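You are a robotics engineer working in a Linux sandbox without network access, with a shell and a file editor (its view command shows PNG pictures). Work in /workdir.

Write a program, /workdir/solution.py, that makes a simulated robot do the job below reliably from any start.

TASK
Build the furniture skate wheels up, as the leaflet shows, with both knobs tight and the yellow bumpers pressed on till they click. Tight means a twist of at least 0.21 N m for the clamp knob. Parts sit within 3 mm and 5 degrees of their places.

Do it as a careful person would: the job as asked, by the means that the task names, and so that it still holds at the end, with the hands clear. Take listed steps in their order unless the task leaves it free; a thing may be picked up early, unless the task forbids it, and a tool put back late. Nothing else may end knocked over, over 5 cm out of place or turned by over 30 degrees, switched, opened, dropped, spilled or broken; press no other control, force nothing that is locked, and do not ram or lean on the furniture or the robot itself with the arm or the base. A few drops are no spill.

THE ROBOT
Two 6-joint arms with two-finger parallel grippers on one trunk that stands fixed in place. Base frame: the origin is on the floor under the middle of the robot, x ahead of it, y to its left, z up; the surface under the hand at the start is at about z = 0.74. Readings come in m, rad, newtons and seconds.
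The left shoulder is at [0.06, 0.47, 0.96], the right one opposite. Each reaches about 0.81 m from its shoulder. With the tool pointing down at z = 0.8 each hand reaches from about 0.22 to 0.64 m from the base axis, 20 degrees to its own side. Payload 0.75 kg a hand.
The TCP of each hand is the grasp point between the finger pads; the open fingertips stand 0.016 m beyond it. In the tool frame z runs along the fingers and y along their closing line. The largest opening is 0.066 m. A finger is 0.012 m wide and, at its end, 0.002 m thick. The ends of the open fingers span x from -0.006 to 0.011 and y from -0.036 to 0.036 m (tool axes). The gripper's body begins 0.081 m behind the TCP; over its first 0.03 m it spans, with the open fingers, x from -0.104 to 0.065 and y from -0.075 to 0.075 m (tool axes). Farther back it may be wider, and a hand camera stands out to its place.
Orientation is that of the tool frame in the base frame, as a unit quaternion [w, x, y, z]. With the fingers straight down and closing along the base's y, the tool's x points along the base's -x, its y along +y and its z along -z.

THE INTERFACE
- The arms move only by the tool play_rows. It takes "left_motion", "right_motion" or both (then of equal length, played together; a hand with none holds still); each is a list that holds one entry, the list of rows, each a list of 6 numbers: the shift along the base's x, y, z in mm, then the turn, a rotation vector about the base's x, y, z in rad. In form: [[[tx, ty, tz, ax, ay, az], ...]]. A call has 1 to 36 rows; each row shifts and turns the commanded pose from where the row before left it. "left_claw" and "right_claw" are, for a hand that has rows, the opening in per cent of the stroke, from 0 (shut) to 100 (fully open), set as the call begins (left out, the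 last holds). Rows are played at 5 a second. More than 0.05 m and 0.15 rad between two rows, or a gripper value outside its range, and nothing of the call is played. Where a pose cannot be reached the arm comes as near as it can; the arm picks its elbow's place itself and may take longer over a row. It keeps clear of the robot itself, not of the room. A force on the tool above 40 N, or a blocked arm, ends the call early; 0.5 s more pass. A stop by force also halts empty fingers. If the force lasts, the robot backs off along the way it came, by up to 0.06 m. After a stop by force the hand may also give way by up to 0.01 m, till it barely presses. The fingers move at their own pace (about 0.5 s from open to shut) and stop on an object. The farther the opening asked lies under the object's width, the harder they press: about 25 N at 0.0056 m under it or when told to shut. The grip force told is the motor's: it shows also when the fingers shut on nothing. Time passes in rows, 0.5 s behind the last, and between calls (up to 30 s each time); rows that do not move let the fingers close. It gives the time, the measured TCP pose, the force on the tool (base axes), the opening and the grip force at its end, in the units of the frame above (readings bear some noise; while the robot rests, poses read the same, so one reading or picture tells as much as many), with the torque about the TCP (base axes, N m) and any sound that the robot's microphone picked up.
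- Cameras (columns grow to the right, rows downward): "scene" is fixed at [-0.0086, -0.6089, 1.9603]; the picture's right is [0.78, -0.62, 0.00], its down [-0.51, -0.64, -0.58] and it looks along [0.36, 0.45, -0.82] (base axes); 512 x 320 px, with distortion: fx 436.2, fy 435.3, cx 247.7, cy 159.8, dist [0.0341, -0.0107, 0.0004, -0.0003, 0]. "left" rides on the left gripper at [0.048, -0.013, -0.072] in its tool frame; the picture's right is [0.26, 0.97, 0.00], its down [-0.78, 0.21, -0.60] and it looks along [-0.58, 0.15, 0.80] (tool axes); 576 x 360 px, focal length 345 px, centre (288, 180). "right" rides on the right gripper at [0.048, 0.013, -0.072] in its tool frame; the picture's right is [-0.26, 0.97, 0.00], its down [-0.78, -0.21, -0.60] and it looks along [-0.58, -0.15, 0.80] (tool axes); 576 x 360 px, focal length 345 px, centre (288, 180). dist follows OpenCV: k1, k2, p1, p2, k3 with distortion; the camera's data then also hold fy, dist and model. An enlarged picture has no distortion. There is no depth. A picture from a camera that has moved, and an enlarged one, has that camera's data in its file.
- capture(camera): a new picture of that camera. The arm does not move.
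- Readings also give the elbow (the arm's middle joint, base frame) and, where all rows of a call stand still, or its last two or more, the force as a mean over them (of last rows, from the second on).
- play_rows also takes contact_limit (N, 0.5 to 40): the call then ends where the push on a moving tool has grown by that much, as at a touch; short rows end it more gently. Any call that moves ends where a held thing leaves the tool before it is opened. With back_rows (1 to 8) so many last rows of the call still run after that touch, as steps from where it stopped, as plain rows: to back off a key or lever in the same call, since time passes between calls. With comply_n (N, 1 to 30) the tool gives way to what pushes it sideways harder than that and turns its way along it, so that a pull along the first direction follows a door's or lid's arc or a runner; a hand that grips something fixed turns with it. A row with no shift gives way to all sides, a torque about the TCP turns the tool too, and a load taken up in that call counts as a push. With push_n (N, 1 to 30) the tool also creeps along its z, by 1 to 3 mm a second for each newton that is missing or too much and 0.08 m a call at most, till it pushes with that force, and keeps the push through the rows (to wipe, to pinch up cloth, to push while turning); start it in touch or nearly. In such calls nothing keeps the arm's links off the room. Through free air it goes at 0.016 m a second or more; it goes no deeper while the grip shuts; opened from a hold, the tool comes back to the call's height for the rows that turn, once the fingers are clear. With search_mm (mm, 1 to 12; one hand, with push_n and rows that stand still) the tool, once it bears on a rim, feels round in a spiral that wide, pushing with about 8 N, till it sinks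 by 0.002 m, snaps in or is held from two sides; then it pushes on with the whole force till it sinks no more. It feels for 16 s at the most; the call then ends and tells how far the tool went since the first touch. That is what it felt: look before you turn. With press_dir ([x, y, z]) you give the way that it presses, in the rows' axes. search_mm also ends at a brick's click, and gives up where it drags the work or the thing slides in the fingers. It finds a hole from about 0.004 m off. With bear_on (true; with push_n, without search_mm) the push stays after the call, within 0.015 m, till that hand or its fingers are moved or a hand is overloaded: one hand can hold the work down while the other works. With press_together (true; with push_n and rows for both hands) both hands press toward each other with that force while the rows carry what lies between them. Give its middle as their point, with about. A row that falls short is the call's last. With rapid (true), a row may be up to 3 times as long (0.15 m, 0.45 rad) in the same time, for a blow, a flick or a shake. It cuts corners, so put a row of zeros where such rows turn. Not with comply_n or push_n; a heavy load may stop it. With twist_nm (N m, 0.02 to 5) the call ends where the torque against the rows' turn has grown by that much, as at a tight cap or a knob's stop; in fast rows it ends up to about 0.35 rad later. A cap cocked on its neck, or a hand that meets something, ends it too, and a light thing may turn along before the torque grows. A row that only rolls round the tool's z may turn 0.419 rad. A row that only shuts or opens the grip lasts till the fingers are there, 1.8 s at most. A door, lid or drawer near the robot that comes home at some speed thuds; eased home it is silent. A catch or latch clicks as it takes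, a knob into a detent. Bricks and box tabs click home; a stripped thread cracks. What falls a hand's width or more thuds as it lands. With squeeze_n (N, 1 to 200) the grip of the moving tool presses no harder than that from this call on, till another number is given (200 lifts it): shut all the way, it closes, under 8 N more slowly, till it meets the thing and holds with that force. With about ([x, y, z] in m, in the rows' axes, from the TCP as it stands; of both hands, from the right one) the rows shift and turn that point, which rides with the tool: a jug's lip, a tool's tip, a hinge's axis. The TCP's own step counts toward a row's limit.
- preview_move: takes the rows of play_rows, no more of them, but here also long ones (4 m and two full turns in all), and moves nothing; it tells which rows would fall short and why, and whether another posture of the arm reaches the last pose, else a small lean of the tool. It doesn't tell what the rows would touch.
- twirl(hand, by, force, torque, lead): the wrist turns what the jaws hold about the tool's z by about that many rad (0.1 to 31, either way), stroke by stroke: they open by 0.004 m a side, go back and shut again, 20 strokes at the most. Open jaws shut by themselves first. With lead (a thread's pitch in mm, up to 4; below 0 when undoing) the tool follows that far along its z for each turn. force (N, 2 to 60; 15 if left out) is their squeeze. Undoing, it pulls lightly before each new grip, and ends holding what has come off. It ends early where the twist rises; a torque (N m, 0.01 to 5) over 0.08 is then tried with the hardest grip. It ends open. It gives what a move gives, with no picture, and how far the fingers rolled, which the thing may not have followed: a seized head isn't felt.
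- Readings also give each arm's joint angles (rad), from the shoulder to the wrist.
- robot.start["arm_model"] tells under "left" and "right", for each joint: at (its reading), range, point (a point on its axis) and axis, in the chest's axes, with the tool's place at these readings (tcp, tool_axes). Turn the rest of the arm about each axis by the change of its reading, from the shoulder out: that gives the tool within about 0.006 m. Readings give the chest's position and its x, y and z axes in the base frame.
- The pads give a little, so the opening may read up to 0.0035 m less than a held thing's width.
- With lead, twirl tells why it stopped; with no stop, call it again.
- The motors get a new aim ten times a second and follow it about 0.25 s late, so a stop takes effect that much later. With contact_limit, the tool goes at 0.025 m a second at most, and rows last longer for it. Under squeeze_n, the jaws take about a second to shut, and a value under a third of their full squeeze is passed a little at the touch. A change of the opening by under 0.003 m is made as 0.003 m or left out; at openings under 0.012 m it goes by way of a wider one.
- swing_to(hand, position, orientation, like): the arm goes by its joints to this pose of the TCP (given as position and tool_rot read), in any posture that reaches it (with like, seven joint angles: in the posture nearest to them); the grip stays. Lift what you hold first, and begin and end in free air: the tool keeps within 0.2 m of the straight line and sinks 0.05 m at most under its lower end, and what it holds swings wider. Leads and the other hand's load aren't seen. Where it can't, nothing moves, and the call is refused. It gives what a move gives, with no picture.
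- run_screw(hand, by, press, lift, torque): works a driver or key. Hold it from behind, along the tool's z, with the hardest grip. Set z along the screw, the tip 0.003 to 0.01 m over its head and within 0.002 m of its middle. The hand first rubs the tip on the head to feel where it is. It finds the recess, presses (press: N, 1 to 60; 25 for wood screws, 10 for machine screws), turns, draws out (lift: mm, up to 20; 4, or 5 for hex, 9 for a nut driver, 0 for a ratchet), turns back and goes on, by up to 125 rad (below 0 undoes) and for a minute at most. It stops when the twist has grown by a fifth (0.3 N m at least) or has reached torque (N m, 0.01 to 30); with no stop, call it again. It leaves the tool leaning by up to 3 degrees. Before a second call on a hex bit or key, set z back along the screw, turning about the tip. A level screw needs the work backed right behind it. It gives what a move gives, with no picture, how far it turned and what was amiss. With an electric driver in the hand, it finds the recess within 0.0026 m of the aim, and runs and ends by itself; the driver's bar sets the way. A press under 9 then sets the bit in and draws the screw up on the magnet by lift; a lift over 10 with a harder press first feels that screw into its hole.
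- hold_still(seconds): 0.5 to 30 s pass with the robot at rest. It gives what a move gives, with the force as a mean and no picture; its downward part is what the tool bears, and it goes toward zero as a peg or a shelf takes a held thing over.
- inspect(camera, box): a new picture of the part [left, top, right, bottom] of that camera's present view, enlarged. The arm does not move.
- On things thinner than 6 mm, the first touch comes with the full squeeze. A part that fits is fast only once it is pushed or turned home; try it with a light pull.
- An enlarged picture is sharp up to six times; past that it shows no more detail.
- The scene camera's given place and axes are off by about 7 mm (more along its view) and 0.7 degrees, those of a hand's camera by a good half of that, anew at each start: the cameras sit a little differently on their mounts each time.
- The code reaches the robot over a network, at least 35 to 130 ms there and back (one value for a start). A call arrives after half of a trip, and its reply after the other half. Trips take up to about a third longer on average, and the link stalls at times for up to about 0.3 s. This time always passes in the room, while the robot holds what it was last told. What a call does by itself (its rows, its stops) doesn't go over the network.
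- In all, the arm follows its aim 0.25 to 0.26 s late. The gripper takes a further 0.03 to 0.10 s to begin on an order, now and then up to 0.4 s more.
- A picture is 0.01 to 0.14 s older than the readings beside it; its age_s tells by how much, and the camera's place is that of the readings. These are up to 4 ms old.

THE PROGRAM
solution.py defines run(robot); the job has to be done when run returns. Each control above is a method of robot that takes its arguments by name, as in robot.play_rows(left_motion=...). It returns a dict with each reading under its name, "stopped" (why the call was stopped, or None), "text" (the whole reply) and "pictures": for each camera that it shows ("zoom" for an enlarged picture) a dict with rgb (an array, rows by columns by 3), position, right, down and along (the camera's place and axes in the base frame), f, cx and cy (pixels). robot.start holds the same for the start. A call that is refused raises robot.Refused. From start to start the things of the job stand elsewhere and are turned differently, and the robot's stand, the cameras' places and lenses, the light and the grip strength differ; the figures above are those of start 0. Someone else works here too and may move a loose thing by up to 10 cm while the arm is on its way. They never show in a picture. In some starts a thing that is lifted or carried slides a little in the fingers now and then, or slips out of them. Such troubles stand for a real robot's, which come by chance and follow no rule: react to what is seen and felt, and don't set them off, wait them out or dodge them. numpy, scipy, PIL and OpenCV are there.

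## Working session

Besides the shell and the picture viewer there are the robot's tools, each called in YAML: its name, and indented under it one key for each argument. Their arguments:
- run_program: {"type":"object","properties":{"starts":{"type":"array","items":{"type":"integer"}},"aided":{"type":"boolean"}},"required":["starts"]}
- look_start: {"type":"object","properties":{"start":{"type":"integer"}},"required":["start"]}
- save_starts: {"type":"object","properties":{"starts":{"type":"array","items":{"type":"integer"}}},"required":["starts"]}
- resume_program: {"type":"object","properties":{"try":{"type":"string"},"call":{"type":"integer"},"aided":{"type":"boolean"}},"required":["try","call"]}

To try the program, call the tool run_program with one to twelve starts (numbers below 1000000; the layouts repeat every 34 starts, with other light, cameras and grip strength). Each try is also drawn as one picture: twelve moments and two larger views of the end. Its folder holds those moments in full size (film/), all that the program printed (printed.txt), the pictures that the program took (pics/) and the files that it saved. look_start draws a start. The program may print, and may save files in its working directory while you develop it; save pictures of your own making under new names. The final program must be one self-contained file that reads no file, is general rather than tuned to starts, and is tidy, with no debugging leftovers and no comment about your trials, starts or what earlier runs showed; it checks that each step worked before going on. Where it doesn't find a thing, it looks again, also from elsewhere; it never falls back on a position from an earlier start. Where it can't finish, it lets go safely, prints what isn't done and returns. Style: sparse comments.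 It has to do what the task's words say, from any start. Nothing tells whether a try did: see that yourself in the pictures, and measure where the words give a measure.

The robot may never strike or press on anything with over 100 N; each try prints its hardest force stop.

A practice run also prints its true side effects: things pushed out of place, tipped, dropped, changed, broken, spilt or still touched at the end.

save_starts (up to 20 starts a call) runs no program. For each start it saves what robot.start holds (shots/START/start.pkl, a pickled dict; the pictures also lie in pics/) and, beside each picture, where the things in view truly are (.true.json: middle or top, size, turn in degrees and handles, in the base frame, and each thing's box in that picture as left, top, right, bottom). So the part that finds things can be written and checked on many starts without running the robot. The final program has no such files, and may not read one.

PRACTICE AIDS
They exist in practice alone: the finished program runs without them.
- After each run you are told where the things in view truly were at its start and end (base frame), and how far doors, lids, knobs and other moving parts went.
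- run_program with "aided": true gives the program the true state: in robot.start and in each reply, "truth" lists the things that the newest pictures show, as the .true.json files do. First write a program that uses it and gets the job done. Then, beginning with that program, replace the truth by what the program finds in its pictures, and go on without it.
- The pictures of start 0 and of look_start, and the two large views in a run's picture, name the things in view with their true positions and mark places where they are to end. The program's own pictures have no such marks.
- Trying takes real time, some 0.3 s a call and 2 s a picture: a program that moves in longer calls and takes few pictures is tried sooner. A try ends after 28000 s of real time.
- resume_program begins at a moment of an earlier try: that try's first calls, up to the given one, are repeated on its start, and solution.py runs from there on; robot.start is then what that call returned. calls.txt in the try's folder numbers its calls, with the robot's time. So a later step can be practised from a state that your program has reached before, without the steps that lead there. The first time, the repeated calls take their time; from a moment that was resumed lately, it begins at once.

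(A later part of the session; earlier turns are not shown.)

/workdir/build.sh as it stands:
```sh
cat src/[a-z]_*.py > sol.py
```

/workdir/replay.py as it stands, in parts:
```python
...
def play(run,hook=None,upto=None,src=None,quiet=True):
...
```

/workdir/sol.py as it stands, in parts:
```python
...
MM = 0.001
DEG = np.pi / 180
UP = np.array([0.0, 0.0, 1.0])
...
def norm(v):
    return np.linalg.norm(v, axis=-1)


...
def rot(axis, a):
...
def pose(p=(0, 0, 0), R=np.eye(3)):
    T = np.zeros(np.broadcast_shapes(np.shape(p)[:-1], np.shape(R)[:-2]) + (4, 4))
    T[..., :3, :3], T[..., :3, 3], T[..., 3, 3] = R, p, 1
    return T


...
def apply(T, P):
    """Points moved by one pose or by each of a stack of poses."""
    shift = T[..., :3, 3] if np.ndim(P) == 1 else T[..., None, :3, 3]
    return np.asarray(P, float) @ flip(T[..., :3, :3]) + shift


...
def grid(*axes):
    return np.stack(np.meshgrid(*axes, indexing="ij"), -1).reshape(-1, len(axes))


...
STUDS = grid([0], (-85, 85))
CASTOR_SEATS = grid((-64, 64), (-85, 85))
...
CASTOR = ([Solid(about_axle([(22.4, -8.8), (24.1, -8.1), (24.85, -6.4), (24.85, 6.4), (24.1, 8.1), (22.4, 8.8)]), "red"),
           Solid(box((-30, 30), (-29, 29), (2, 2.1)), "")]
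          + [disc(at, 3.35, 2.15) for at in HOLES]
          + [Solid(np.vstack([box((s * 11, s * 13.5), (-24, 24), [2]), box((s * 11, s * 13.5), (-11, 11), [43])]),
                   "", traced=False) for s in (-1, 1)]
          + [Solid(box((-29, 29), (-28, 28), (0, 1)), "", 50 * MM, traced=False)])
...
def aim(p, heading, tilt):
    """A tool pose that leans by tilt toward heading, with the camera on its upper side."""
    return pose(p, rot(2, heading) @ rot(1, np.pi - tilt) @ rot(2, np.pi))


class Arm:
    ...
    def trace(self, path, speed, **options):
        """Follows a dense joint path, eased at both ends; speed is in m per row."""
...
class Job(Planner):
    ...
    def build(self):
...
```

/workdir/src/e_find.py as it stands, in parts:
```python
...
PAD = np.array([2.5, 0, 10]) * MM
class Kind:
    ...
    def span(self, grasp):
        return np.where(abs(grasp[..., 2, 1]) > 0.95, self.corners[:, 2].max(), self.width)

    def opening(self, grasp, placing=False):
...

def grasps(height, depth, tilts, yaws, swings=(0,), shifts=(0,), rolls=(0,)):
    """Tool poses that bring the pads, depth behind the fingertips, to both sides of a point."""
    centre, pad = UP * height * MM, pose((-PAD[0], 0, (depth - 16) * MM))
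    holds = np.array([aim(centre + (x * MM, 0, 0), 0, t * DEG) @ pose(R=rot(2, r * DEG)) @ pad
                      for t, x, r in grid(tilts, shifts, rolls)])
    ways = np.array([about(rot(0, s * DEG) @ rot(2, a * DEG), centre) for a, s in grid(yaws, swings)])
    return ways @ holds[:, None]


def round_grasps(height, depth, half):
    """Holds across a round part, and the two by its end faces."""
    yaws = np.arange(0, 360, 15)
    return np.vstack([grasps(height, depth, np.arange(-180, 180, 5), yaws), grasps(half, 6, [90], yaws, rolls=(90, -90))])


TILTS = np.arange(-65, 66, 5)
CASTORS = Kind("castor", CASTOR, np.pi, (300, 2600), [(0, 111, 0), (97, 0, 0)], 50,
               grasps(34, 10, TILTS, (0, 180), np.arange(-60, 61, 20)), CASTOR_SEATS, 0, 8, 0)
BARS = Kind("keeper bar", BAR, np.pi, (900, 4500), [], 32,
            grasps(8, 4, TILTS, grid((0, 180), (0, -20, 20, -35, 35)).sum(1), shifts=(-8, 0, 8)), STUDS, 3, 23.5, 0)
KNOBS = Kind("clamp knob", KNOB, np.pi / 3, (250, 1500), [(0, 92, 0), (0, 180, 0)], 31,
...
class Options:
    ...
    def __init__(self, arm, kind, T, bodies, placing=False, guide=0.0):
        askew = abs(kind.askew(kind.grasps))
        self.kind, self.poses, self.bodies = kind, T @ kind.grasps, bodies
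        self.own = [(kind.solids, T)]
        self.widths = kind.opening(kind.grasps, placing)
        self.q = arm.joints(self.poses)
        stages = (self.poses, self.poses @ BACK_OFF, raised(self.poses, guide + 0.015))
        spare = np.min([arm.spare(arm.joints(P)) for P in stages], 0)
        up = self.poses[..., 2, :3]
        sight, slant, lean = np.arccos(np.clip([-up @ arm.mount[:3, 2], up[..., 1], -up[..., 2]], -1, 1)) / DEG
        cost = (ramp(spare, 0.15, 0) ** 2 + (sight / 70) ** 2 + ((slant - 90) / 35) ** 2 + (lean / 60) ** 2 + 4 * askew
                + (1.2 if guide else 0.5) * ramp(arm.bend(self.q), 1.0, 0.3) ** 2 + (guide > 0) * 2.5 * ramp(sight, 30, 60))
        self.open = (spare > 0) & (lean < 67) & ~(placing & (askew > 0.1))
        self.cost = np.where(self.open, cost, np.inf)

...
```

```bash
cd /workdir; python3 - <<'E'
s=open('/workdir/src/e_find.py').read()
a=s.index('def grasps('); b=s.index('def round_grasps')
s=s[:a]+'''def grasps(height, depth, tilts, yaws, swings=(0,), skews=(0,), shifts=(0,), rolls=(0,)):
    """Tool poses that bring the pads, depth behind the fingertips, to both sides of a point."""
    t, x, r = grid(tilts, shifts, rolls).T[..., None]
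    a, s, k = grid(yaws, swings, skews).T * DEG
    way = pose(UP * height * MM, rot(0, s) @ rot(2, a)) @ pose(x[..., None] * (MM, 0, 0), rot(2, k))
    return way @ aim(np.zeros(3), 0, t * DEG) @ pose(R=rot(2, r * DEG)) @ pose((-PAD[0], 0, (depth - 16) * MM))


'''+s[b:]
s=s.replace('''               grasps(34, 10, TILTS, (0, 180), np.arange(-60, 61, 20)), CASTOR_SEATS, 0, 8, 0)''','''               np.vstack([grasps(34, 10, TILTS, (0, 180), np.arange(-60, 61, 20)), grasps(32, 8, TILTS, (90, 270), [0] * 7)]),
               CASTOR_SEATS, 0, 8, 0)''')
s=s.replace('''grasps(8, 4, TILTS, grid((0, 180), (0, -20, 20, -35, 35)).sum(1), shifts=(-8, 0, 8)), STUDS''','''grasps(8, 4, TILTS, (0, 180), skews=(0, -20, 20, -35, 35), shifts=(-32, 0, 32)), STUDS''')
s=s.replace('''        return np.where(abs(grasp[..., 2, 1]) > 0.95, self.corners[:, 2].max(), self.width)
''','''        if self.solids is CASTOR:
            return np.where(abs(grasp[..., 0, 1]) > 0.95, 31 * MM, self.width)
        return np.where(abs(grasp[..., 2, 1]) > 0.95, self.corners[:, 2].max(), self.width)
''')
s=s.replace('''        self.open = (spare > 0) & (lean < 67) & ~(placing & (askew > 0.1))
''','''        aside = norm(apply(kind.grasps, PAD)[..., :2]) > 0.01
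        cost += 0.5 * aside + 1.0 * (kind.span(kind.grasps) < kind.width)
        self.open = (spare > 0) & (lean < 67) & ~(placing & (askew > 0.1)) & ~((guide > 0) & aside)
''')
open('/workdir/src/e_find.py','w').write(s)
E
sh build.sh; (python3 fake.py 0 17 12 29 2 3 5 7 8 10 13 15 16 18 > v/a.txt 2>&1 & python3 fake.py 6 19 20 21 22 24 25 26 30 31 33 11 9 > v/b.txt 2>&1; wait); cat v/a.txt v/b.txt
```

```text
0 c30/36 c15/15 c30/30 c28/50 k25/25 k20/20 K20/20s120 K20/20s120 b30/30 b10/10 b25/25 b15/15 15s
17 c35/40 c-38/-55 c25/25 c30/30 k30/30 k15/15 K30/30s60 K15/15s180 b40/40 b15/15 b20/20 b10/10 15s
12 c35/40 c32/25 c25/25 c15/15 k!*24/5>30/30 kXXX K30/30s60 K20/20s180 b40/40 b10/10 b20/20 b15/15 12s
29 c30/36 c20/20 c40/44 c32/25 k25/25 k*31/45>30/30 K25/25s60 K30/30s50 b40/40 b-40/50 b45/45 b15/15 9s
2 c30/30 c37/53 c30/36 c22/22 k20/20 k25/25 K15/15s120 K25/25s120 b25/25 b10/10 b35/35 b10/10 10s
3 c30/36 c25/15 c40/44 c28/20 k30/30 k28/30 K30/30s60 K35/35s50 b40/40 b15/15 b45/45 b15/15 7s
5 c35/40 c25/25 c25/25 c15/15 k30/30 k20/20 K25/25s60 K15/15s180 b40/40 b15/15 b20/20 b15/15 11s
7 c31/40 c15/15 c40/44 c25/25 k30/30 k30/30 K25/25s60 K30/30s50 b40/40 b15/15 b45/45 b15/15 7s
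8 c35/40 c36/30 c25/25 c22/10 k30/30 k20/20 K30/30s60 K20/20s180 b40/40 b15/15 b20/20 b15/15 11s
10 c30/30 c15/15 c30/36 c22/22 k20/20 k25/25 K20/20s120 K20/20s120 b25/25 b15/15 b30/30 b15/15 10s
13 c30/36 c15/15 c30/30 c15/15 k19/35 k20/20 K20/20s120 K20/20s120 b30/30 b15/15 b25/25 b10/10 9s
15 c30/36 c48/48 c40/44 c36/30 k20/20 k30/30 K25/25s60 K30/30s50 b40/40 b15/15 b45/45 b-42/50 5s
16 c30/36 c28/20 c40/44 c32/25 k30/30 k30/30 K25/25s60 K30/30s50 b40/40 b15/15 b45/45 b15/15 4s
18 c35/40 c25/25 c25/25 c15/15 k30/30 k15/15 K30/30s60 K15/15s180 b40/40 b15/15 b20/20 b15/15 5s
6 c35/40 c44/40 cXXX c30/36 k30/30 kXXX K25/25s60 KXXXs-10 b45/45 b15/15 bXXX b25/25 8s
19 c30/36 c15/15 c36/30 c10/10 k25/25 k21/20 K20/20s120 K20/20s120 b30/30 b15/15 b25/25 b15/15 10s
20 c32/32 c25/15 c30/30 c15/25 k25/25 k20/20 K25/25s120 K20/20s120 b30/30 b15/15 b25/25 b15/15 10s
21 c40/40 c21/21 c30/36 c32/25 k35/35 k30/30 K30/30s60 K25/25s60 b45/45 b15/15 b40/40 b-40/50 8s
22 c40/40 c15/15 c40/44 c25/25 k20/20 k30/30 K25/25s60 K30/30s50 b40/40 b20/20 b45/45 b15/15 8s
24 c29/44 c25/25 c25/25 c20/20 k30/30 k10/10 K30/30s60 K15/15s180 b40/40 b15/15 b20/20 b15/15 10s
25 c40/40 c15/15 c30/30 c10/10 k25/25 k20/20 K25/25s120 K20/20s120 b30/30 b15/15 b25/25 b15/15 9s
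26 c30/36 c46/60 c40/44 c36/30 k25/25 k30/30 K25/25s60 K30/30s50 b40/40 b15/15 b45/45 b15/15 7s
30 c30/36 c35/35 c40/44 c40/40 k30/30 k30/30 K25/25s60 K30/30s50 b40/40 b15/15 b13/50 b20/20 8s
31 c30/36 c22/22 c30/30 c15/15 k15/30 k20/20 K25/25s120 K20/20s120 b30/30 b15/15 b25/25 b15/15 9s
33 c30/36 c26/40 c30/30 c40/35 k25/25 k20/20 K25/25s120 K20/20s120 b30/30 b15/15 b25/25 b15/15 10s
11 c30/36 c48/45 c40/44 c44/20 k10/25 k30/30 K25/25s60 K*16/7>-47/45s50 b40/40 b15/15 b45/45 b15/15 14s
9 c30/36 c15/15 c30/30 c23/10 k20/20 k20/20 K25/25s120 K20/20s120 b30/30 b20/20 b25/25 b10/10 10s
```

```bash
cd /workdir; sed -i 's/^PAD=0/BLANK=40/; s/\*PAD+/*BLANK+/' trace.py; cat > mk.sh <<'E'
sh build.sh; cat sol.py trace.py "$@" > solution.py; python3 -m pyflakes sol.py 2>/dev/null; python3 -c "import ast;ast.parse(open('solution.py').read())"
E
sh mk.sh; python3 - <<'E'
import replay,io,contextlib
m=replay.play('010_start1',src='/workdir/solution.py',quiet=False,upto=12)
E
```

```text
  0   0.0   mount left 0.9539978137758912
  1   2.6   mount right 0.9713165671046582
Traceback (most recent call last):
  File "/workdir/solution.py", line 1600, in run
    try: (globals().get('experiment') or _run)(rec)
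         ~~~~~~~~~~~~~~~~~~~~~~~~~~~~~~~~~~~~~^^^^^
  File "/workdir/solution.py", line 1562, in run
    Job(robot).build()
    ~~~~~~~~~~~~~~~~^^
  File "/workdir/solution.py", line 1539, in build
    self.begin()
    ~~~~~~~~~~^^
  File "/workdir/solution.py", line 1132, in begin
    arm.travel(arm.overview(np.array([x, y * arm.sign]), 1.14))
    ~~~~~~~~~~^^^^^^^^^^^^^^^^^^^^^^^^^^^^^^^^^^^^^^^^^^^^^^^^^
  File "/workdir/solution.py", line 683, in travel
    self.trace(np.vstack([up, self.bounded(across), down]), 38 * MM, **options)
    ~~~~~~~~~~^^^^^^^^^^^^^^^^^^^^^^^^^^^^^^^^^^^^^^^^^^^^^^^^^^^^^^^^^^^^^^^^^
  File "/workdir/solution.py", line 628, in trace
    return self.follow(np.stack([np.interp(at, s, q) for q in path.T], 1), **options)
           ~~~~~~~~~~~^^^^^^^^^^^^^^^^^^^^^^^^^^^^^^^^^^^^^^^^^^^^^^^^^^^^^^^^^^^^^^^
  File "/workdir/solution.py", line 614, in follow
    self.note_lag()
    ~~~~~~~~~~~~~^^
  File "/workdir/solution.py", line 600, in note_lag
    raise Setback("the %s arm did not get where it was sent" % self.side)
m.Setback: the left arm did not get where it was sent








































calls 4 time 13 cpu 1
```

run_program:
  starts: [1,5,3,4]

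```text
start 1: the program ran to its end; ended at 46 s after 21 calls; force stops 0; side effects: none; picture: runs/013_start1/film.png
truly, at the start (base frame, m): castor middle [0.52, 0.215, 0.775], turned -90.0 degrees; castor middle [0.654, 0.25, 0.775], turned 108.0 degrees; castor middle [0.52, -0.255, 0.775], turned -90.0 degrees; castor middle [0.647, -0.332, 0.775], turned -104.0 degrees; keeper bar middle [0.562, 0.375, 0.76], turned 71.0 degrees; keeper bar middle [0.514, -0.395, 0.76], turned 73.0 degrees; corner bumper middle [0.398, 0.215, 0.764], turned -145.0 degrees; corner bumper middle [0.364, 0.352, 0.757], turned -180.0 degrees; corner bumper middle [0.43, -0.245, 0.764], turned 90.0 degrees; corner bumper middle [0.357, -0.333, 0.75], turned 144.0 degrees; clamp knob middle [0.667, 0.321, 0.767], turned -139.0 degrees; clamp knob middle [0.597, -0.41, 0.767], turned 86.0 degrees; castor wheel middle [0.52, 0.215, 0.788], turned to 0.0 degrees (shut 0.0, open 360.0); skate deck middle [0.535, -0.02, 0.777], turned -90.0 degrees; skate job board middle [0.535, -0.02, 0.752], turned -90.0 degrees; castor wheel middle [0.654, 0.25, 0.788], turned to -0.0 degrees (shut 0.0, open 360.0)
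truly, at the end (base frame, m): castor middle [0.52, 0.215, 0.775], turned -90.0 degrees; castor middle [0.654, 0.25, 0.775], turned 108.0 degrees; castor middle [0.52, -0.255, 0.775], turned -90.0 degrees; castor middle [0.647, -0.332, 0.775], turned -104.0 degrees; keeper bar middle [0.562, 0.375, 0.76], turned 71.0 degrees; keeper bar middle [0.514, -0.395, 0.76], turned 73.0 degrees; corner bumper middle [0.398, 0.215, 0.764], turned -145.0 degrees; corner bumper middle [0.364, 0.352, 0.757], turned -180.0 degrees; corner bumper middle [0.357, -0.333, 0.75], turned 144.0 degrees; clamp knob middle [0.667, 0.321, 0.767], turned -139.0 degrees; clamp knob middle [0.597, -0.41, 0.767], turned 86.0 degrees; castor wheel middle [0.647, -0.332, 0.788], turned to 0.0 degrees (shut 0.0, open 360.0); skate deck middle [0.535, -0.02, 0.777], turned -90.0 degrees; skate job board middle [0.535, -0.02, 0.752], turned -90.0 degrees; skate leaflet middle [0.807, -0.031, 0.873], turned -91.0 degrees; castor wheel middle [0.52, 0.215, 0.788], turned to 0.0 degrees (shut 0.0, open 360.0)
truly, parts that move: castor wheel turns from 0 (shut) to 360 (open) degrees: 0 at the start, 0 to 0 on the way, 0 at the end; castor wheel turns from 0 (shut) to 360 (open) degrees: -0 at the start, -0 to -0 on the way, -0 at the end; castor wheel turns from 0 (shut) to 360 (open) degrees: 0 at the start, 0 to 0 on the way, 0 at the end; castor wheel turns from 0 (shut) to 360 (open) degrees: 0 at the start, 0 to 0 on the way, 0 at the end
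-1.9 -0.4 -0.2 -2.0 0.4 13.1]
 15  37.6   found bumper sc 0.87 n 28 shown 1.00 at [-179.0 -312.9 -35.0] yaw -4 lean 0.3 x [-0.9 0.3 -0.0 -0.2 0.2 -4.0]
 15  37.6   found bumper sc 0.96 n 30 shown 1.00 at [-105.1 -224.9 -20.9] yaw -0 lean 0.1 x [-0.1 -0.3 0.1 -0.1 0.1 -0.2]
 17  40.1 look right share 0.97 n 215 x [0.4 1.5 -0.8 -0.1 0.1 0.1] sd [1.1 1.4 0.3 0.3 0.3 0.1]
 17  40.1   found castor sc 0.98 n 107 shown 1.00 at [-15.3 -234.9 -20.3] yaw 0 lean 0.4 x [1.3 -0.4 0.7 -0.0 0.4 0.0]
 17  40.1   found castor sc 0.95 n 116 shown 1.00 at [111.8 -312.1 -20.4] yaw 166 lean 0.3 x [-1.4 -0.1 0.6 -0.3 0.1 16.4]
 17  40.1   found keeper bar sc 0.80 n 77 shown 0.72 at [-21.8 -375.3 -21.3] yaw -17 lean 1.3 x [8.8 -6.2 -0.1 -1.1 0.5 -16.9]
 19  42.8 look right share 0.96 n 230 x [0.2 1.0 -0.3 -0.1 -0.0 0.1] sd [1.2 0.5 0.4 0.1 0.2 0.1]
 19  42.8   found castor sc 0.97 n 89 shown 1.00 at [112.0 -312.0 -20.7] yaw 167 lean 0.2 x [-1.8 0.1 0.3 0.2 0.1 1.7]
 19  42.8   found keeper bar sc 1.00 n 104 shown 1.00 at [-20.9 -374.5 -21.4] yaw 163 lean 2.4 x [0.8 0.4 -0.2 2.4 -0.6 -1.9]
 19  42.8   found clamp knob sc 0.76 n 26 shown 1.00 at [62.0 -389.7 -21.0] yaw 26 lean 0.0 x [0.2 0.5 0.0 -0.0 0.0 -19.0]
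 19  42.8 PLAN castor [64.0 -85.0 0.0] right cost 0.7 from [112.0 -312.0 -20.7]  lean 30 q [  19   46   76  -28   34 -127] -> lean 30 q [  40   56   52  -25   50 -126]
 21  46.3 look right share 1.00 n 79 x [-0.9 0.3 -0.5 0.0 0.1 0.1] sd [1.0 1.5 1.6 0.5 0.5 0.2]
 21  46.3   refit castor sc 0.99 n 224 shown 1.00 at [111.8 -312.1 -20.5] yaw 166 lean 0.2 x [-0.2 0.2 0.1 -0.3 0.1 -0.3]
Traceback (most recent call last):
  File "solution.py", line 1600, in run
    try: (globals().get('experiment') or _run)(rec)
         ~~~~~~~~~~~~~~~~~~~~~~~~~~~~~~~~~~~~~^^^^^
  File "solution.py", line 1562, in run
    Job(robot).build()
    ~~~~~~~~~~~~~~~~^^
  File "solution.py", line 1544, in build
    self.advance(kind, seats[0])
    ~~~~~~~~~~~~^^^^^^^^^^^^^^^^
  File "solution.py", line 1522, in advance
    self.transfer(arm, part, goal, first, last, seat)
    ~~~~~~~~~~~~~^^^^^^^^^^^^^^^^^^^^^^^^^^^^^^^^^^^^
  File "solution.py", line 1391, in transfer
    self.pick(arm, part, first)
    ~~~~~~~~~^^^^^^^^^^^^^^^^^^
  File "solution.py", line 1275, in pick
    if part not in self.scan(view, [part] * there):
                                   ~~~~~~~^~~~~~~
TypeError: can't multiply sequence by non-int of type 'numpy.bool'








































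calls 22 time 46 cpu 12

start 5: the program ran to its end; ended at 42 s after 19 calls; force stops 0; side effects: none; picture: runs/013_start5/film.png
truly, at the start (base frame, m): castor middle [0.52, 0.165, 0.775], turned -90.0 degrees; castor middle [0.63, 0.165, 0.775], turned -90.0 degrees; castor middle [0.52, -0.305, 0.775], turned -90.0 degrees; castor middle [0.63, -0.305, 0.775], turned -90.0 degrees; keeper bar middle [0.663, 0.233, 0.76], turned -86.0 degrees; keeper bar middle [0.647, -0.489, 0.76], turned -47.0 degrees; corner bumper middle [0.4, 0.17, 0.764], turned 147.0 degrees; corner bumper middle [0.485, 0.265, 0.764], turned 108.0 degrees; corner bumper middle [0.347, -0.317, 0.75], turned 29.0 degrees; corner bumper middle [0.405, -0.439, 0.764], turned -102.0 degrees; clamp knob middle [0.533, 0.359, 0.767], turned -115.0 degrees; clamp knob middle [0.512, -0.483, 0.767], turned -163.0 degrees; castor wheel middle [0.52, -0.305, 0.788], turned to -0.0 degrees (shut 0.0, open 360.0); castor wheel middle [0.52, 0.165, 0.788], turned to 0.0 degrees (shut 0.0, open 360.0); skate deck middle [0.535, -0.07, 0.777], turned -90.0 degrees; castor wheel middle [0.63, -0.305, 0.788], turned to -0.0 degrees (shut 0.0, open 360.0)
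truly, at the end (base frame, m): castor middle [0.52, 0.165, 0.775], turned -90.0 degrees; castor middle [0.63, 0.165, 0.775], turned -90.0 degrees; castor middle [0.52, -0.305, 0.775], turned -90.0 degrees; castor middle [0.63, -0.305, 0.775], turned -90.0 degrees; keeper bar middle [0.663, 0.233, 0.76], turned -86.0 degrees; keeper bar middle [0.647, -0.489, 0.76], turned -47.0 degrees; corner bumper middle [0.4, 0.17, 0.764], turned 147.0 degrees; corner bumper middle [0.485, 0.265, 0.764], turned 108.0 degrees; corner bumper middle [0.347, -0.317, 0.75], turned 29.0 degrees; corner bumper middle [0.405, -0.439, 0.764], turned -102.0 degrees; clamp knob middle [0.533, 0.359, 0.767], turned -115.0 degrees; castor wheel middle [0.52, -0.305, 0.788], turned to -0.0 degrees (shut 0.0, open 360.0); castor wheel middle [0.63, -0.305, 0.788], turned to -0.0 degrees (shut 0.0, open 360.0); skate deck middle [0.535, -0.07, 0.777], turned -90.0 degrees; skate job board middle [0.535, -0.07, 0.752], turned -90.0 degrees; towel middle [0.522, 0.586, 0.761], its own corners [[0.486, 0.559, 0.743], [0.571, 0.481, 0.743], [0.55, 0.743, 0.745], [0.388, 0.587, 0.744]], 30% lying open
truly, parts that move: castor wheel turns from 0 (shut) to 360 (open) degrees: -0 at the start, -0 to -0 on the way, -0 at the end; castor wheel turns from 0 (shut) to 360 (open) degrees: 0 at the start, 0 to 0 on the way, 0 at the end; castor wheel turns from 0 (shut) to 360 (open) degrees: -0 at the start, -0 to -0 on the way, -0 at the end; castor wheel turns from 0 (shut) to 360 (open) degrees: -0 at the start, -0 to -0 on the way, -0 at the end
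0 -0.4] sd [0.9 0.6 0.3 0.1 0.2 0.0]
 15  35.2 look right share 0.84 n 238 x [-2.7 1.5 -0.5 0.1 0.2 -0.1] sd [0.9 0.9 0.5 0.2 0.2 0.1]
 15  35.2   found castor sc 0.99 n 101 shown 1.00 at [-15.0 -235.0 -20.5] yaw 0 lean 0.0 x [-0.8 -0.2 0.5 0.0 0.0 0.1]
 15  35.2   found clamp knob sc 0.75 n 31 shown 1.00 at [-23.1 -413.0 -21.0] yaw 15 lean 0.3 x [0.2 0.1 0.0 0.2 -0.3 -14.8]
 15  35.2   found bumper sc 0.93 n 29 shown 1.00 at [-188.2 -246.9 -35.1] yaw -1 lean 0.2 x [0.1 0.0 -0.1 0.2 -0.0 -0.5]
 15  35.2   found bumper sc 1.00 n 25 shown 0.78 at [-129.9 -369.0 -20.9] yaw -0 lean 0.0 x [0.2 -3.0 0.1 0.0 -0.0 -0.4]
 17  39.2 look right share 0.87 n 148 x [-0.4 -1.4 -0.8 -0.1 -0.0 -0.1] sd [1.3 1.4 0.6 0.3 0.3 0.1]
 17  39.2   found castor sc 0.96 n 107 shown 1.00 at [-15.4 -235.0 -20.3] yaw 0 lean 0.8 x [1.8 -0.6 0.7 0.1 0.8 0.1]
 17  39.2   found castor sc 0.96 n 109 shown 1.00 at [94.7 -235.1 -20.3] yaw 0 lean 0.2 x [-0.6 -0.2 0.7 -0.0 0.2 0.1]
 17  39.2   found keeper bar sc 1.00 n 113 shown 0.91 at [111.8 -419.2 -20.8] yaw 43 lean 1.0 x [0.3 -0.0 0.4 -0.6 -0.8 -2.4]
 17  39.2   found clamp knob sc 0.54 n 22 shown 1.00 at [-25.1 -230.7 -2.7] yaw 1 lean 96.8 x [-3.0 6.6 -0.1 -0.3 4.8 1.1]
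 17  39.2 PLAN castor [64.0 -85.0 0.0] right cost 0.5 from [-15.0 -235.0 -20.5]  lean 25 q [  23   30  107  -23   23 -135] -> lean 25 q [  34   51   61  -16   50 -136]
 19  42.0 look right share 0.93 n 166 x [0.7 0.3 -0.2 0.0 0.1 -0.1] sd [0.7 0.4 0.4 0.2 0.2 0.1]
 19  42.0   refit castor sc 0.96 n 205 shown 1.00 at [-15.1 -235.0 -20.0] yaw 0 lean 0.1 x [-0.0 0.0 1.0 -0.0 0.1 -0.0]
Traceback (most recent call last):
  File "solution.py", line 1600, in run
    try: (globals().get('experiment') or _run)(rec)
         ~~~~~~~~~~~~~~~~~~~~~~~~~~~~~~~~~~~~~^^^^^
  File "solution.py", line 1562, in run
    Job(robot).build()
    ~~~~~~~~~~~~~~~~^^
  File "solution.py", line 1544, in build
    self.advance(kind, seats[0])
    ~~~~~~~~~~~~^^^^^^^^^^^^^^^^
  File "solution.py", line 1522, in advance
    self.transfer(arm, part, goal, first, last, seat)
    ~~~~~~~~~~~~~^^^^^^^^^^^^^^^^^^^^^^^^^^^^^^^^^^^^
  File "solution.py", line 1391, in transfer
    self.pick(arm, part, first)
    ~~~~~~~~~^^^^^^^^^^^^^^^^^^
  File "solution.py", line 1275, in pick
    if part not in self.scan(view, [part] * there):
                                   ~~~~~~~^~~~~~~
TypeError: can't multiply sequence by non-int of type 'numpy.bool'








































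calls 20 time 42 cpu 12

start 3: the program ran to its end; ended at 43 s after 21 calls; force stops 0; side effects: none; picture: runs/013_start3/film.png
truly, at the start (base frame, m): castor middle [0.57, 0.265, 0.775], turned -90.0 degrees; castor middle [0.645, 0.294, 0.775], turned 173.0 degrees; castor middle [0.57, -0.205, 0.775], turned -90.0 degrees; castor middle [0.623, -0.282, 0.775], turned -3.0 degrees; keeper bar middle [0.691, 0.456, 0.76], turned -112.0 degrees; keeper bar middle [0.633, -0.422, 0.756], turned 67.0 degrees; corner bumper middle [0.456, 0.26, 0.764], turned 82.0 degrees; corner bumper middle [0.49, 0.411, 0.764], turned 36.0 degrees; corner bumper middle [0.494, -0.383, 0.764], turned 92.0 degrees; corner bumper middle [0.449, -0.294, 0.764], turned 57.0 degrees; clamp knob middle [0.727, 0.362, 0.767], turned 74.0 degrees; clamp knob middle [0.698, -0.269, 0.767], turned 107.0 degrees; castor wheel middle [0.57, 0.265, 0.788], turned to -0.0 degrees (shut 0.0, open 360.0); skate deck middle [0.585, 0.03, 0.777], turned -90.0 degrees; castor wheel middle [0.645, 0.294, 0.788], turned to -0.0 degrees (shut 0.0, open 360.0); skate job board middle [0.585, 0.03, 0.752], turned -90.0 degrees
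truly, at the end (base frame, m): castor middle [0.57, 0.265, 0.775], turned -90.0 degrees; castor middle [0.645, 0.294, 0.775], turned 173.0 degrees; castor middle [0.57, -0.205, 0.775], turned -90.0 degrees; castor middle [0.623, -0.282, 0.775], turned -3.0 degrees; keeper bar middle [0.691, 0.456, 0.76], turned -112.0 degrees; keeper bar middle [0.633, -0.422, 0.756], turned 67.0 degrees; corner bumper middle [0.456, 0.26, 0.764], turned 82.0 degrees; corner bumper middle [0.49, 0.411, 0.764], turned 36.0 degrees; corner bumper middle [0.449, -0.294, 0.764], turned 57.0 degrees; clamp knob middle [0.727, 0.362, 0.767], turned 74.0 degrees; clamp knob middle [0.698, -0.269, 0.767], turned 107.0 degrees; castor wheel middle [0.57, -0.205, 0.788], turned to -0.0 degrees (shut 0.0, open 360.0); castor wheel middle [0.623, -0.282, 0.788], turned to -0.0 degrees (shut 0.0, open 360.0); skate deck middle [0.585, 0.03, 0.777], turned -90.0 degrees; skate job board middle [0.585, 0.03, 0.752], turned -90.0 degrees; castor wheel middle [0.57, 0.265, 0.788], turned to -0.0 degrees (shut 0.0, open 360.0)
truly, parts that move: castor wheel turns from 0 (shut) to 360 (open) degrees: -0 at the start, -0 to -0 on the way, -0 at the end; castor wheel turns from 0 (shut) to 360 (open) degrees: -0 at the start, -0 to -0 on the way, -0 at the end; castor wheel turns from 0 (shut) to 360 (open) degrees: -0 at the start, -0 to -0 on the way, -0 at the end; castor wheel turns from 0 (shut) to 360 (open) degrees: -0 at the start, -0 to -0 on the way, -0 at the end
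w 0 lean 0.2 x [-0.4 0.1 -0.0 -0.0 0.2 0.3]
 17  37.2 look right share 0.97 n 174 x [0.1 0.1 0.9 -0.0 -0.1 0.0] sd [1.3 1.3 0.3 0.3 0.3 0.1]
 17  37.2   found castor sc 0.97 n 110 shown 1.00 at [-15.5 -234.9 -20.5] yaw 0 lean 0.3 x [1.7 -0.4 0.5 0.0 0.3 0.0]
 17  37.2   found castor sc 0.97 n 135 shown 1.00 at [37.5 -311.9 -20.6] yaw 87 lean 0.1 x [-0.0 0.1 0.4 -0.1 -0.0 -3.5]
 17  37.2   found clamp knob sc 0.88 n 30 shown 1.00 at [113.8 -298.3 -21.2] yaw 47 lean 0.8 x [1.3 0.5 -0.2 -0.1 -0.8 17.2]
 17  37.2   found bumper sc 0.55 n 15 shown 0.79 at [-84.4 -398.2 -3.3] yaw -107 lean 91.2 x [0.2 -3.6 0.1 1.2 -0.3 -7.0]
 19  39.9 look right share 0.93 n 184 x [0.0 -0.0 1.3 -0.1 -0.4 0.1] sd [1.5 0.6 0.5 0.1 0.3 0.1]
 19  39.9   found keeper bar sc 0.90 n 110 shown 1.00 at [47.8 -450.5 -25.0] yaw 158 lean 19.4 x [0.8 0.1 -0.7 -4.5 2.2 -6.2]
 19  39.9   found clamp knob sc 0.45 n 19 shown 1.00 at [125.6 -278.3 -3.5] yaw -119 lean 94.6 x [1.3 1.2 -0.1 2.6 -0.7 1.5]
 19  39.9   found bumper sc 1.00 n 33 shown 1.00 at [-135.9 -324.1 -20.9] yaw 1 lean 0.1 x [-0.4 -0.2 0.1 -0.1 0.1 1.2]
 19  39.9   found bumper sc 1.00 n 35 shown 1.00 at [-91.0 -413.2 -21.0] yaw 1 lean 0.3 x [-0.0 -0.0 0.0 -0.3 0.0 0.9]
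 19  39.9 PLAN castor [64.0 -85.0 0.0] right cost 2.2 from [-14.9 -235.0 -20.6]  lean 40 q [ 37  41  93 -66  24 -90] -> lean 44 q [  40   63   44  -26   31 -118]
 21  43.1 look right share 0.99 n 89 x [-0.9 0.7 0.0 0.2 0.1 0.2] sd [1.1 0.6 1.0 0.5 0.4 0.2]
 21  43.1   refit castor sc 0.99 n 175 shown 1.00 at [-15.3 -235.1 -20.7] yaw 0 lean 0.2 x [-0.2 -0.1 -0.1 0.1 0.3 0.0]
Traceback (most recent call last):
  File "solution.py", line 1600, in run
    try: (globals().get('experiment') or _run)(rec)
         ~~~~~~~~~~~~~~~~~~~~~~~~~~~~~~~~~~~~~^^^^^
  File "solution.py", line 1562, in run
    Job(robot).build()
    ~~~~~~~~~~~~~~~~^^
  File "solution.py", line 1544, in build
    self.advance(kind, seats[0])
    ~~~~~~~~~~~~^^^^^^^^^^^^^^^^
  File "solution.py", line 1522, in advance
    self.transfer(arm, part, goal, first, last, seat)
    ~~~~~~~~~~~~~^^^^^^^^^^^^^^^^^^^^^^^^^^^^^^^^^^^^
  File "solution.py", line 1391, in transfer
    self.pick(arm, part, first)
    ~~~~~~~~~^^^^^^^^^^^^^^^^^^
  File "solution.py", line 1275, in pick
    if part not in self.scan(view, [part] * there):
                                   ~~~~~~~^~~~~~~
TypeError: can't multiply sequence by non-int of type 'numpy.bool'








































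calls 22 time 43 cpu 10

start 4: the program ran to its end; ended at 45 s after 21 calls; force stops 0; side effects: none; picture: runs/013_start4/film.png
truly, at the start (base frame, m): castor middle [0.52, 0.165, 0.775], turned -90.0 degrees; castor middle [0.52, 0.324, 0.775], turned 24.0 degrees; castor middle [0.52, -0.305, 0.775], turned -90.0 degrees; castor middle [0.621, -0.321, 0.775], turned -80.0 degrees; keeper bar middle [0.68, 0.168, 0.76], turned 8.0 degrees; keeper bar middle [0.673, -0.435, 0.76], turned 157.0 degrees; corner bumper middle [0.43, 0.155, 0.764], turned 90.0 degrees; corner bumper middle [0.398, 0.212, 0.764], turned -54.0 degrees; corner bumper middle [0.43, -0.295, 0.764], turned 90.0 degrees; corner bumper middle [0.36, -0.308, 0.757], turned 98.0 degrees; clamp knob middle [0.646, 0.301, 0.767], turned -96.0 degrees; clamp knob middle [0.596, -0.46, 0.767], turned -30.0 degrees; castor wheel middle [0.52, 0.165, 0.788], turned to -0.0 degrees (shut 0.0, open 360.0); skate deck middle [0.535, -0.07, 0.777], turned -90.0 degrees; castor wheel middle [0.52, -0.305, 0.788], turned to -0.0 degrees (shut 0.0, open 360.0); skate job board middle [0.535, -0.07, 0.752], turned -90.0 degrees
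truly, at the end (base frame, m): castor middle [0.52, 0.165, 0.775], turned -90.0 degrees; castor middle [0.52, 0.324, 0.775], turned 24.0 degrees; castor middle [0.52, -0.305, 0.775], turned -90.0 degrees; keeper bar middle [0.68, 0.168, 0.76], turned 8.0 degrees; keeper bar middle [0.673, -0.435, 0.76], turned 157.0 degrees; corner bumper middle [0.43, 0.155, 0.764], turned 90.0 degrees; corner bumper middle [0.398, 0.212, 0.764], turned -54.0 degrees; corner bumper middle [0.43, -0.295, 0.764], turned 90.0 degrees; corner bumper middle [0.36, -0.308, 0.757], turned 98.0 degrees; clamp knob middle [0.646, 0.301, 0.767], turned -96.0 degrees; clamp knob middle [0.596, -0.46, 0.767], turned -30.0 degrees; castor wheel middle [0.52, -0.305, 0.788], turned to -0.0 degrees (shut 0.0, open 360.0); castor wheel middle [0.621, -0.321, 0.788], turned to -0.0 degrees (shut 0.0, open 360.0); skate deck middle [0.535, -0.07, 0.777], turned -90.0 degrees; skate job board middle [0.535, -0.07, 0.752], turned -90.0 degrees; castor wheel middle [0.52, 0.324, 0.788], turned to 0.0 degrees (shut 0.0, open 360.0)
truly, parts that move: castor wheel turns from 0 (shut) to 360 (open) degrees: -0 at the start, -0 to -0 on the way, -0 at the end; castor wheel turns from 0 (shut) to 360 (open) degrees: -0 at the start, -0 to -0 on the way, -0 at the end; castor wheel turns from 0 (shut) to 360 (open) degrees: 0 at the start, 0 to 0 on the way, 0 at the end; castor wheel turns from 0 (shut) to 360 (open) degrees: -0 at the start, -0 to -0 on the way, -0 at the end
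0.0 -0.0 -1.9 19.3]
 15  35.3   found bumper sc 1.00 n 29 shown 1.00 at [-165.3 -237.7 -18.3] yaw -174 lean 86.8 x [-0.1 0.1 -0.2 -0.4 3.2 5.5]
 15  35.3   found bumper sc 1.00 n 31 shown 1.00 at [-105.0 -225.2 -20.9] yaw -0 lean 0.1 x [0.2 -0.5 0.1 -0.1 0.0 -0.4]
 17  39.4 look right share 0.87 n 155 x [0.6 -0.1 0.5 -0.1 0.1 -0.1] sd [1.1 1.4 0.4 0.3 0.3 0.1]
 17  39.4   found castor sc 0.96 n 105 shown 1.00 at [-15.5 -235.1 -20.6] yaw 0 lean 0.4 x [1.2 -0.2 0.4 0.1 0.4 0.1]
 17  39.4   found castor sc 0.96 n 111 shown 1.00 at [85.7 -251.2 -20.6] yaw 10 lean 0.2 x [-0.4 -0.1 0.4 0.1 0.1 -4.9]
 17  39.4   found keeper bar sc 0.99 n 117 shown 1.00 at [137.8 -365.3 -21.3] yaw 67 lean 0.2 x [0.6 -0.2 -0.1 0.1 -0.2 -7.6]
 19  41.9 look right share 1.00 n 176 x [-0.1 -0.3 0.7 0.1 -0.0 -0.0] sd [1.8 0.8 0.5 0.2 0.4 0.1]
 19  41.9   found keeper bar sc 0.92 n 98 shown 1.00 at [138.1 -365.1 -21.3] yaw 67 lean 0.4 x [0.5 -0.0 -0.1 -0.3 -0.3 -7.7]
 19  41.9   found clamp knob sc 0.73 n 13 shown 0.76 at [-2.2 -253.8 -3.7] yaw 179 lean 92.6 x [-2.4 10.2 0.3 0.0 -0.7 19.1]
 19  41.9   found clamp knob sc 0.81 n 27 shown 1.00 at [60.5 -390.4 -21.1] yaw 31 lean 0.2 x [-0.2 -0.8 -0.1 0.2 -0.1 -13.9]
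 19  41.9 PLAN castor [64.0 -85.0 0.0] right cost 0.5 from [-14.9 -235.1 -20.7]  lean 25 q [  24   30  106  -27   24 -136] -> lean 25 q [  35   51   59  -20   51 -138]
 21  45.1 look right share 0.94 n 164 x [1.0 -0.1 -0.0 -0.1 0.0 -0.0] sd [0.7 0.4 0.4 0.2 0.2 0.1]
 21  45.1   refit castor sc 0.96 n 212 shown 1.00 at [-15.4 -235.1 -20.3] yaw -0 lean 0.1 x [-0.5 0.0 0.4 -0.0 -0.1 -0.2]
Traceback (most recent call last):
  File "solution.py", line 1600, in run
    try: (globals().get('experiment') or _run)(rec)
         ~~~~~~~~~~~~~~~~~~~~~~~~~~~~~~~~~~~~~^^^^^
  File "solution.py", line 1562, in run
    Job(robot).build()
    ~~~~~~~~~~~~~~~~^^
  File "solution.py", line 1544, in build
    self.advance(kind, seats[0])
    ~~~~~~~~~~~~^^^^^^^^^^^^^^^^
  File "solution.py", line 1522, in advance
    self.transfer(arm, part, goal, first, last, seat)
    ~~~~~~~~~~~~~^^^^^^^^^^^^^^^^^^^^^^^^^^^^^^^^^^^^
  File "solution.py", line 1391, in transfer
    self.pick(arm, part, first)
    ~~~~~~~~~^^^^^^^^^^^^^^^^^^
  File "solution.py", line 1275, in pick
    if part not in self.scan(view, [part] * there):
                                   ~~~~~~~^~~~~~~
TypeError: can't multiply sequence by non-int of type 'numpy.bool'








































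calls 22 time 45 cpu 13
```

```bash
cd /workdir; ls; wc -l src/*; cat mk.sh; cat trace.py
```

```text
build.sh
collect.py
dev.py
exlib.py
exp.py
fake.py
jointlog.py
kin.py
kin_test.py
lag.py
lib0.py
load.txt
mk.sh
montage.py
pics
rect.py
replay.py
runs
shots
show.py
sol.py
solution.py
src
src_old1
start0
t.py
trace.py
truths.py
v
  123 src/a_base.py
  157 src/b_models.py
  155 src/c_vision.py
  275 src/d_kin.py
  301 src/e_find.py
  551 src/f_job.py
 1562 total
sh build.sh; cat sol.py trace.py "$@" > solution.py; python3 -m pyflakes sol.py 2>/dev/null; python3 -c "import ast;ast.parse(open('solution.py').read())"

# ---- dev tracing
import pickle, traceback, time as _time
np.set_printoptions(precision=1, suppress=True, linewidth=200)
BLANK=40
_S=np.array([1000,1000,1000,1/DEG,1/DEG,1/DEG]); HOOK=[]; _R=[None]
def _f(v): return '['+' '.join('%.1f'%x for x in v)+']'
def note(what,*a):
    t='%3d %5.1f '%(len(_R[0].log)-1,_R[0].time)
    if what=='look':
        arm,view,fit=a; print(t+'look',arm.side,'share %.2f n %.0f'%(fit.share,fit.count),'x',_f(fit.x*_S),'sd',_f(np.sqrt(np.diag(fit.cov))*_S))
    elif what in('found','refit','held'):
        kind,view,fit=a
        if what!='found' or fit.score>0.45: print(t+'  '+what,kind.name,'sc %.2f n %.0f shown %.2f'%(fit.score,fit.count,fit.shown),'at',_f(fit.T[:3,3]*1000),'yaw %.0f lean %.1f'%(yaw_of(fit.T)/DEG,lean_of(fit.T)/DEG),'x',_f(fit.x*_S))
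    elif what=='plan':
        kind,seat,(cost,arm,part,goal,first,last)=a
        d=lambda T:'lean %.0f q %s'%(np.arccos(-T[2,2])/DEG,(arm.joints(T)/DEG).round().astype(int))
        print(t+'PLAN',kind.name,_f(seat[:3,3]*1000),arm.side,'cost %.1f'%cost,'from',_f(part.T[:3,3]*1000),'STAGE '+_f(goal[:3,3]*1000) if goal is not seat else '',d(part.T@first),'->',d(goal@last))
    elif len(a)==2 and isinstance(a[0],Arm):
        arm,T=a; print(t+'  '+what,'miss',_f(gap(arm.tool(),T)*_S),'F',arm.reply[arm.side+'_force'],'M',arm.reply[arm.side+'_wrist_torque'],'w %.1f'%(arm.width*1000),'roll %.2f'%arm.roll_torque)
    elif what=='step': print(t+'  step',_f(a[0]*1000),'asked %.1f'%(a[1]*1000))
    elif what=='hover': print(t+'  part off',_f(a[0]*_S))
    else: print(t+'  '+what,*a)
    for h in HOOK: h(what,*a)
class Recorder:
    def __init__(s,robot): s._r=robot; s.start=robot.start; s.Refused=robot.Refused; s.log=[('start',{},s._strip(robot.start))]; s.time=robot.start.get('time',0); _R[0]=s
    def _strip(s,r): return dict(r,pictures={k:{a:b for a,b in p.items() if a!='rgb'} for k,p in r.get('pictures',{}).items()})
    def __getattr__(s,name):
        def call(**k):
            r=getattr(s._r,name)(**k); s.log.append((name,k,s._strip(r))); s.time=r.get('time',s.time)
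            odd=[l for l in r['text'].split('\n') if not l.startswith(('left_','right_','time','chest','left joints','right joints','taken')) and 'times; it' not in l]
            if odd or r['stopped']: print('%3d !'%(len(s.log)-1),r['stopped'],odd)
            return r
        return call
_run=run
def run(robot):
    rec=Recorder(robot)
    try: (globals().get('experiment') or _run)(rec)
    except Exception: traceback.print_exc(file=__import__('sys').stdout)
    finally:
        if type(robot).__name__!='Replay': pickle.dump(rec.log,open('log.pkl','wb'))
        print('\n'*BLANK+'calls %d time %.0f cpu %.0f'%(len(rec.log),rec.time,_time.process_time()))
```

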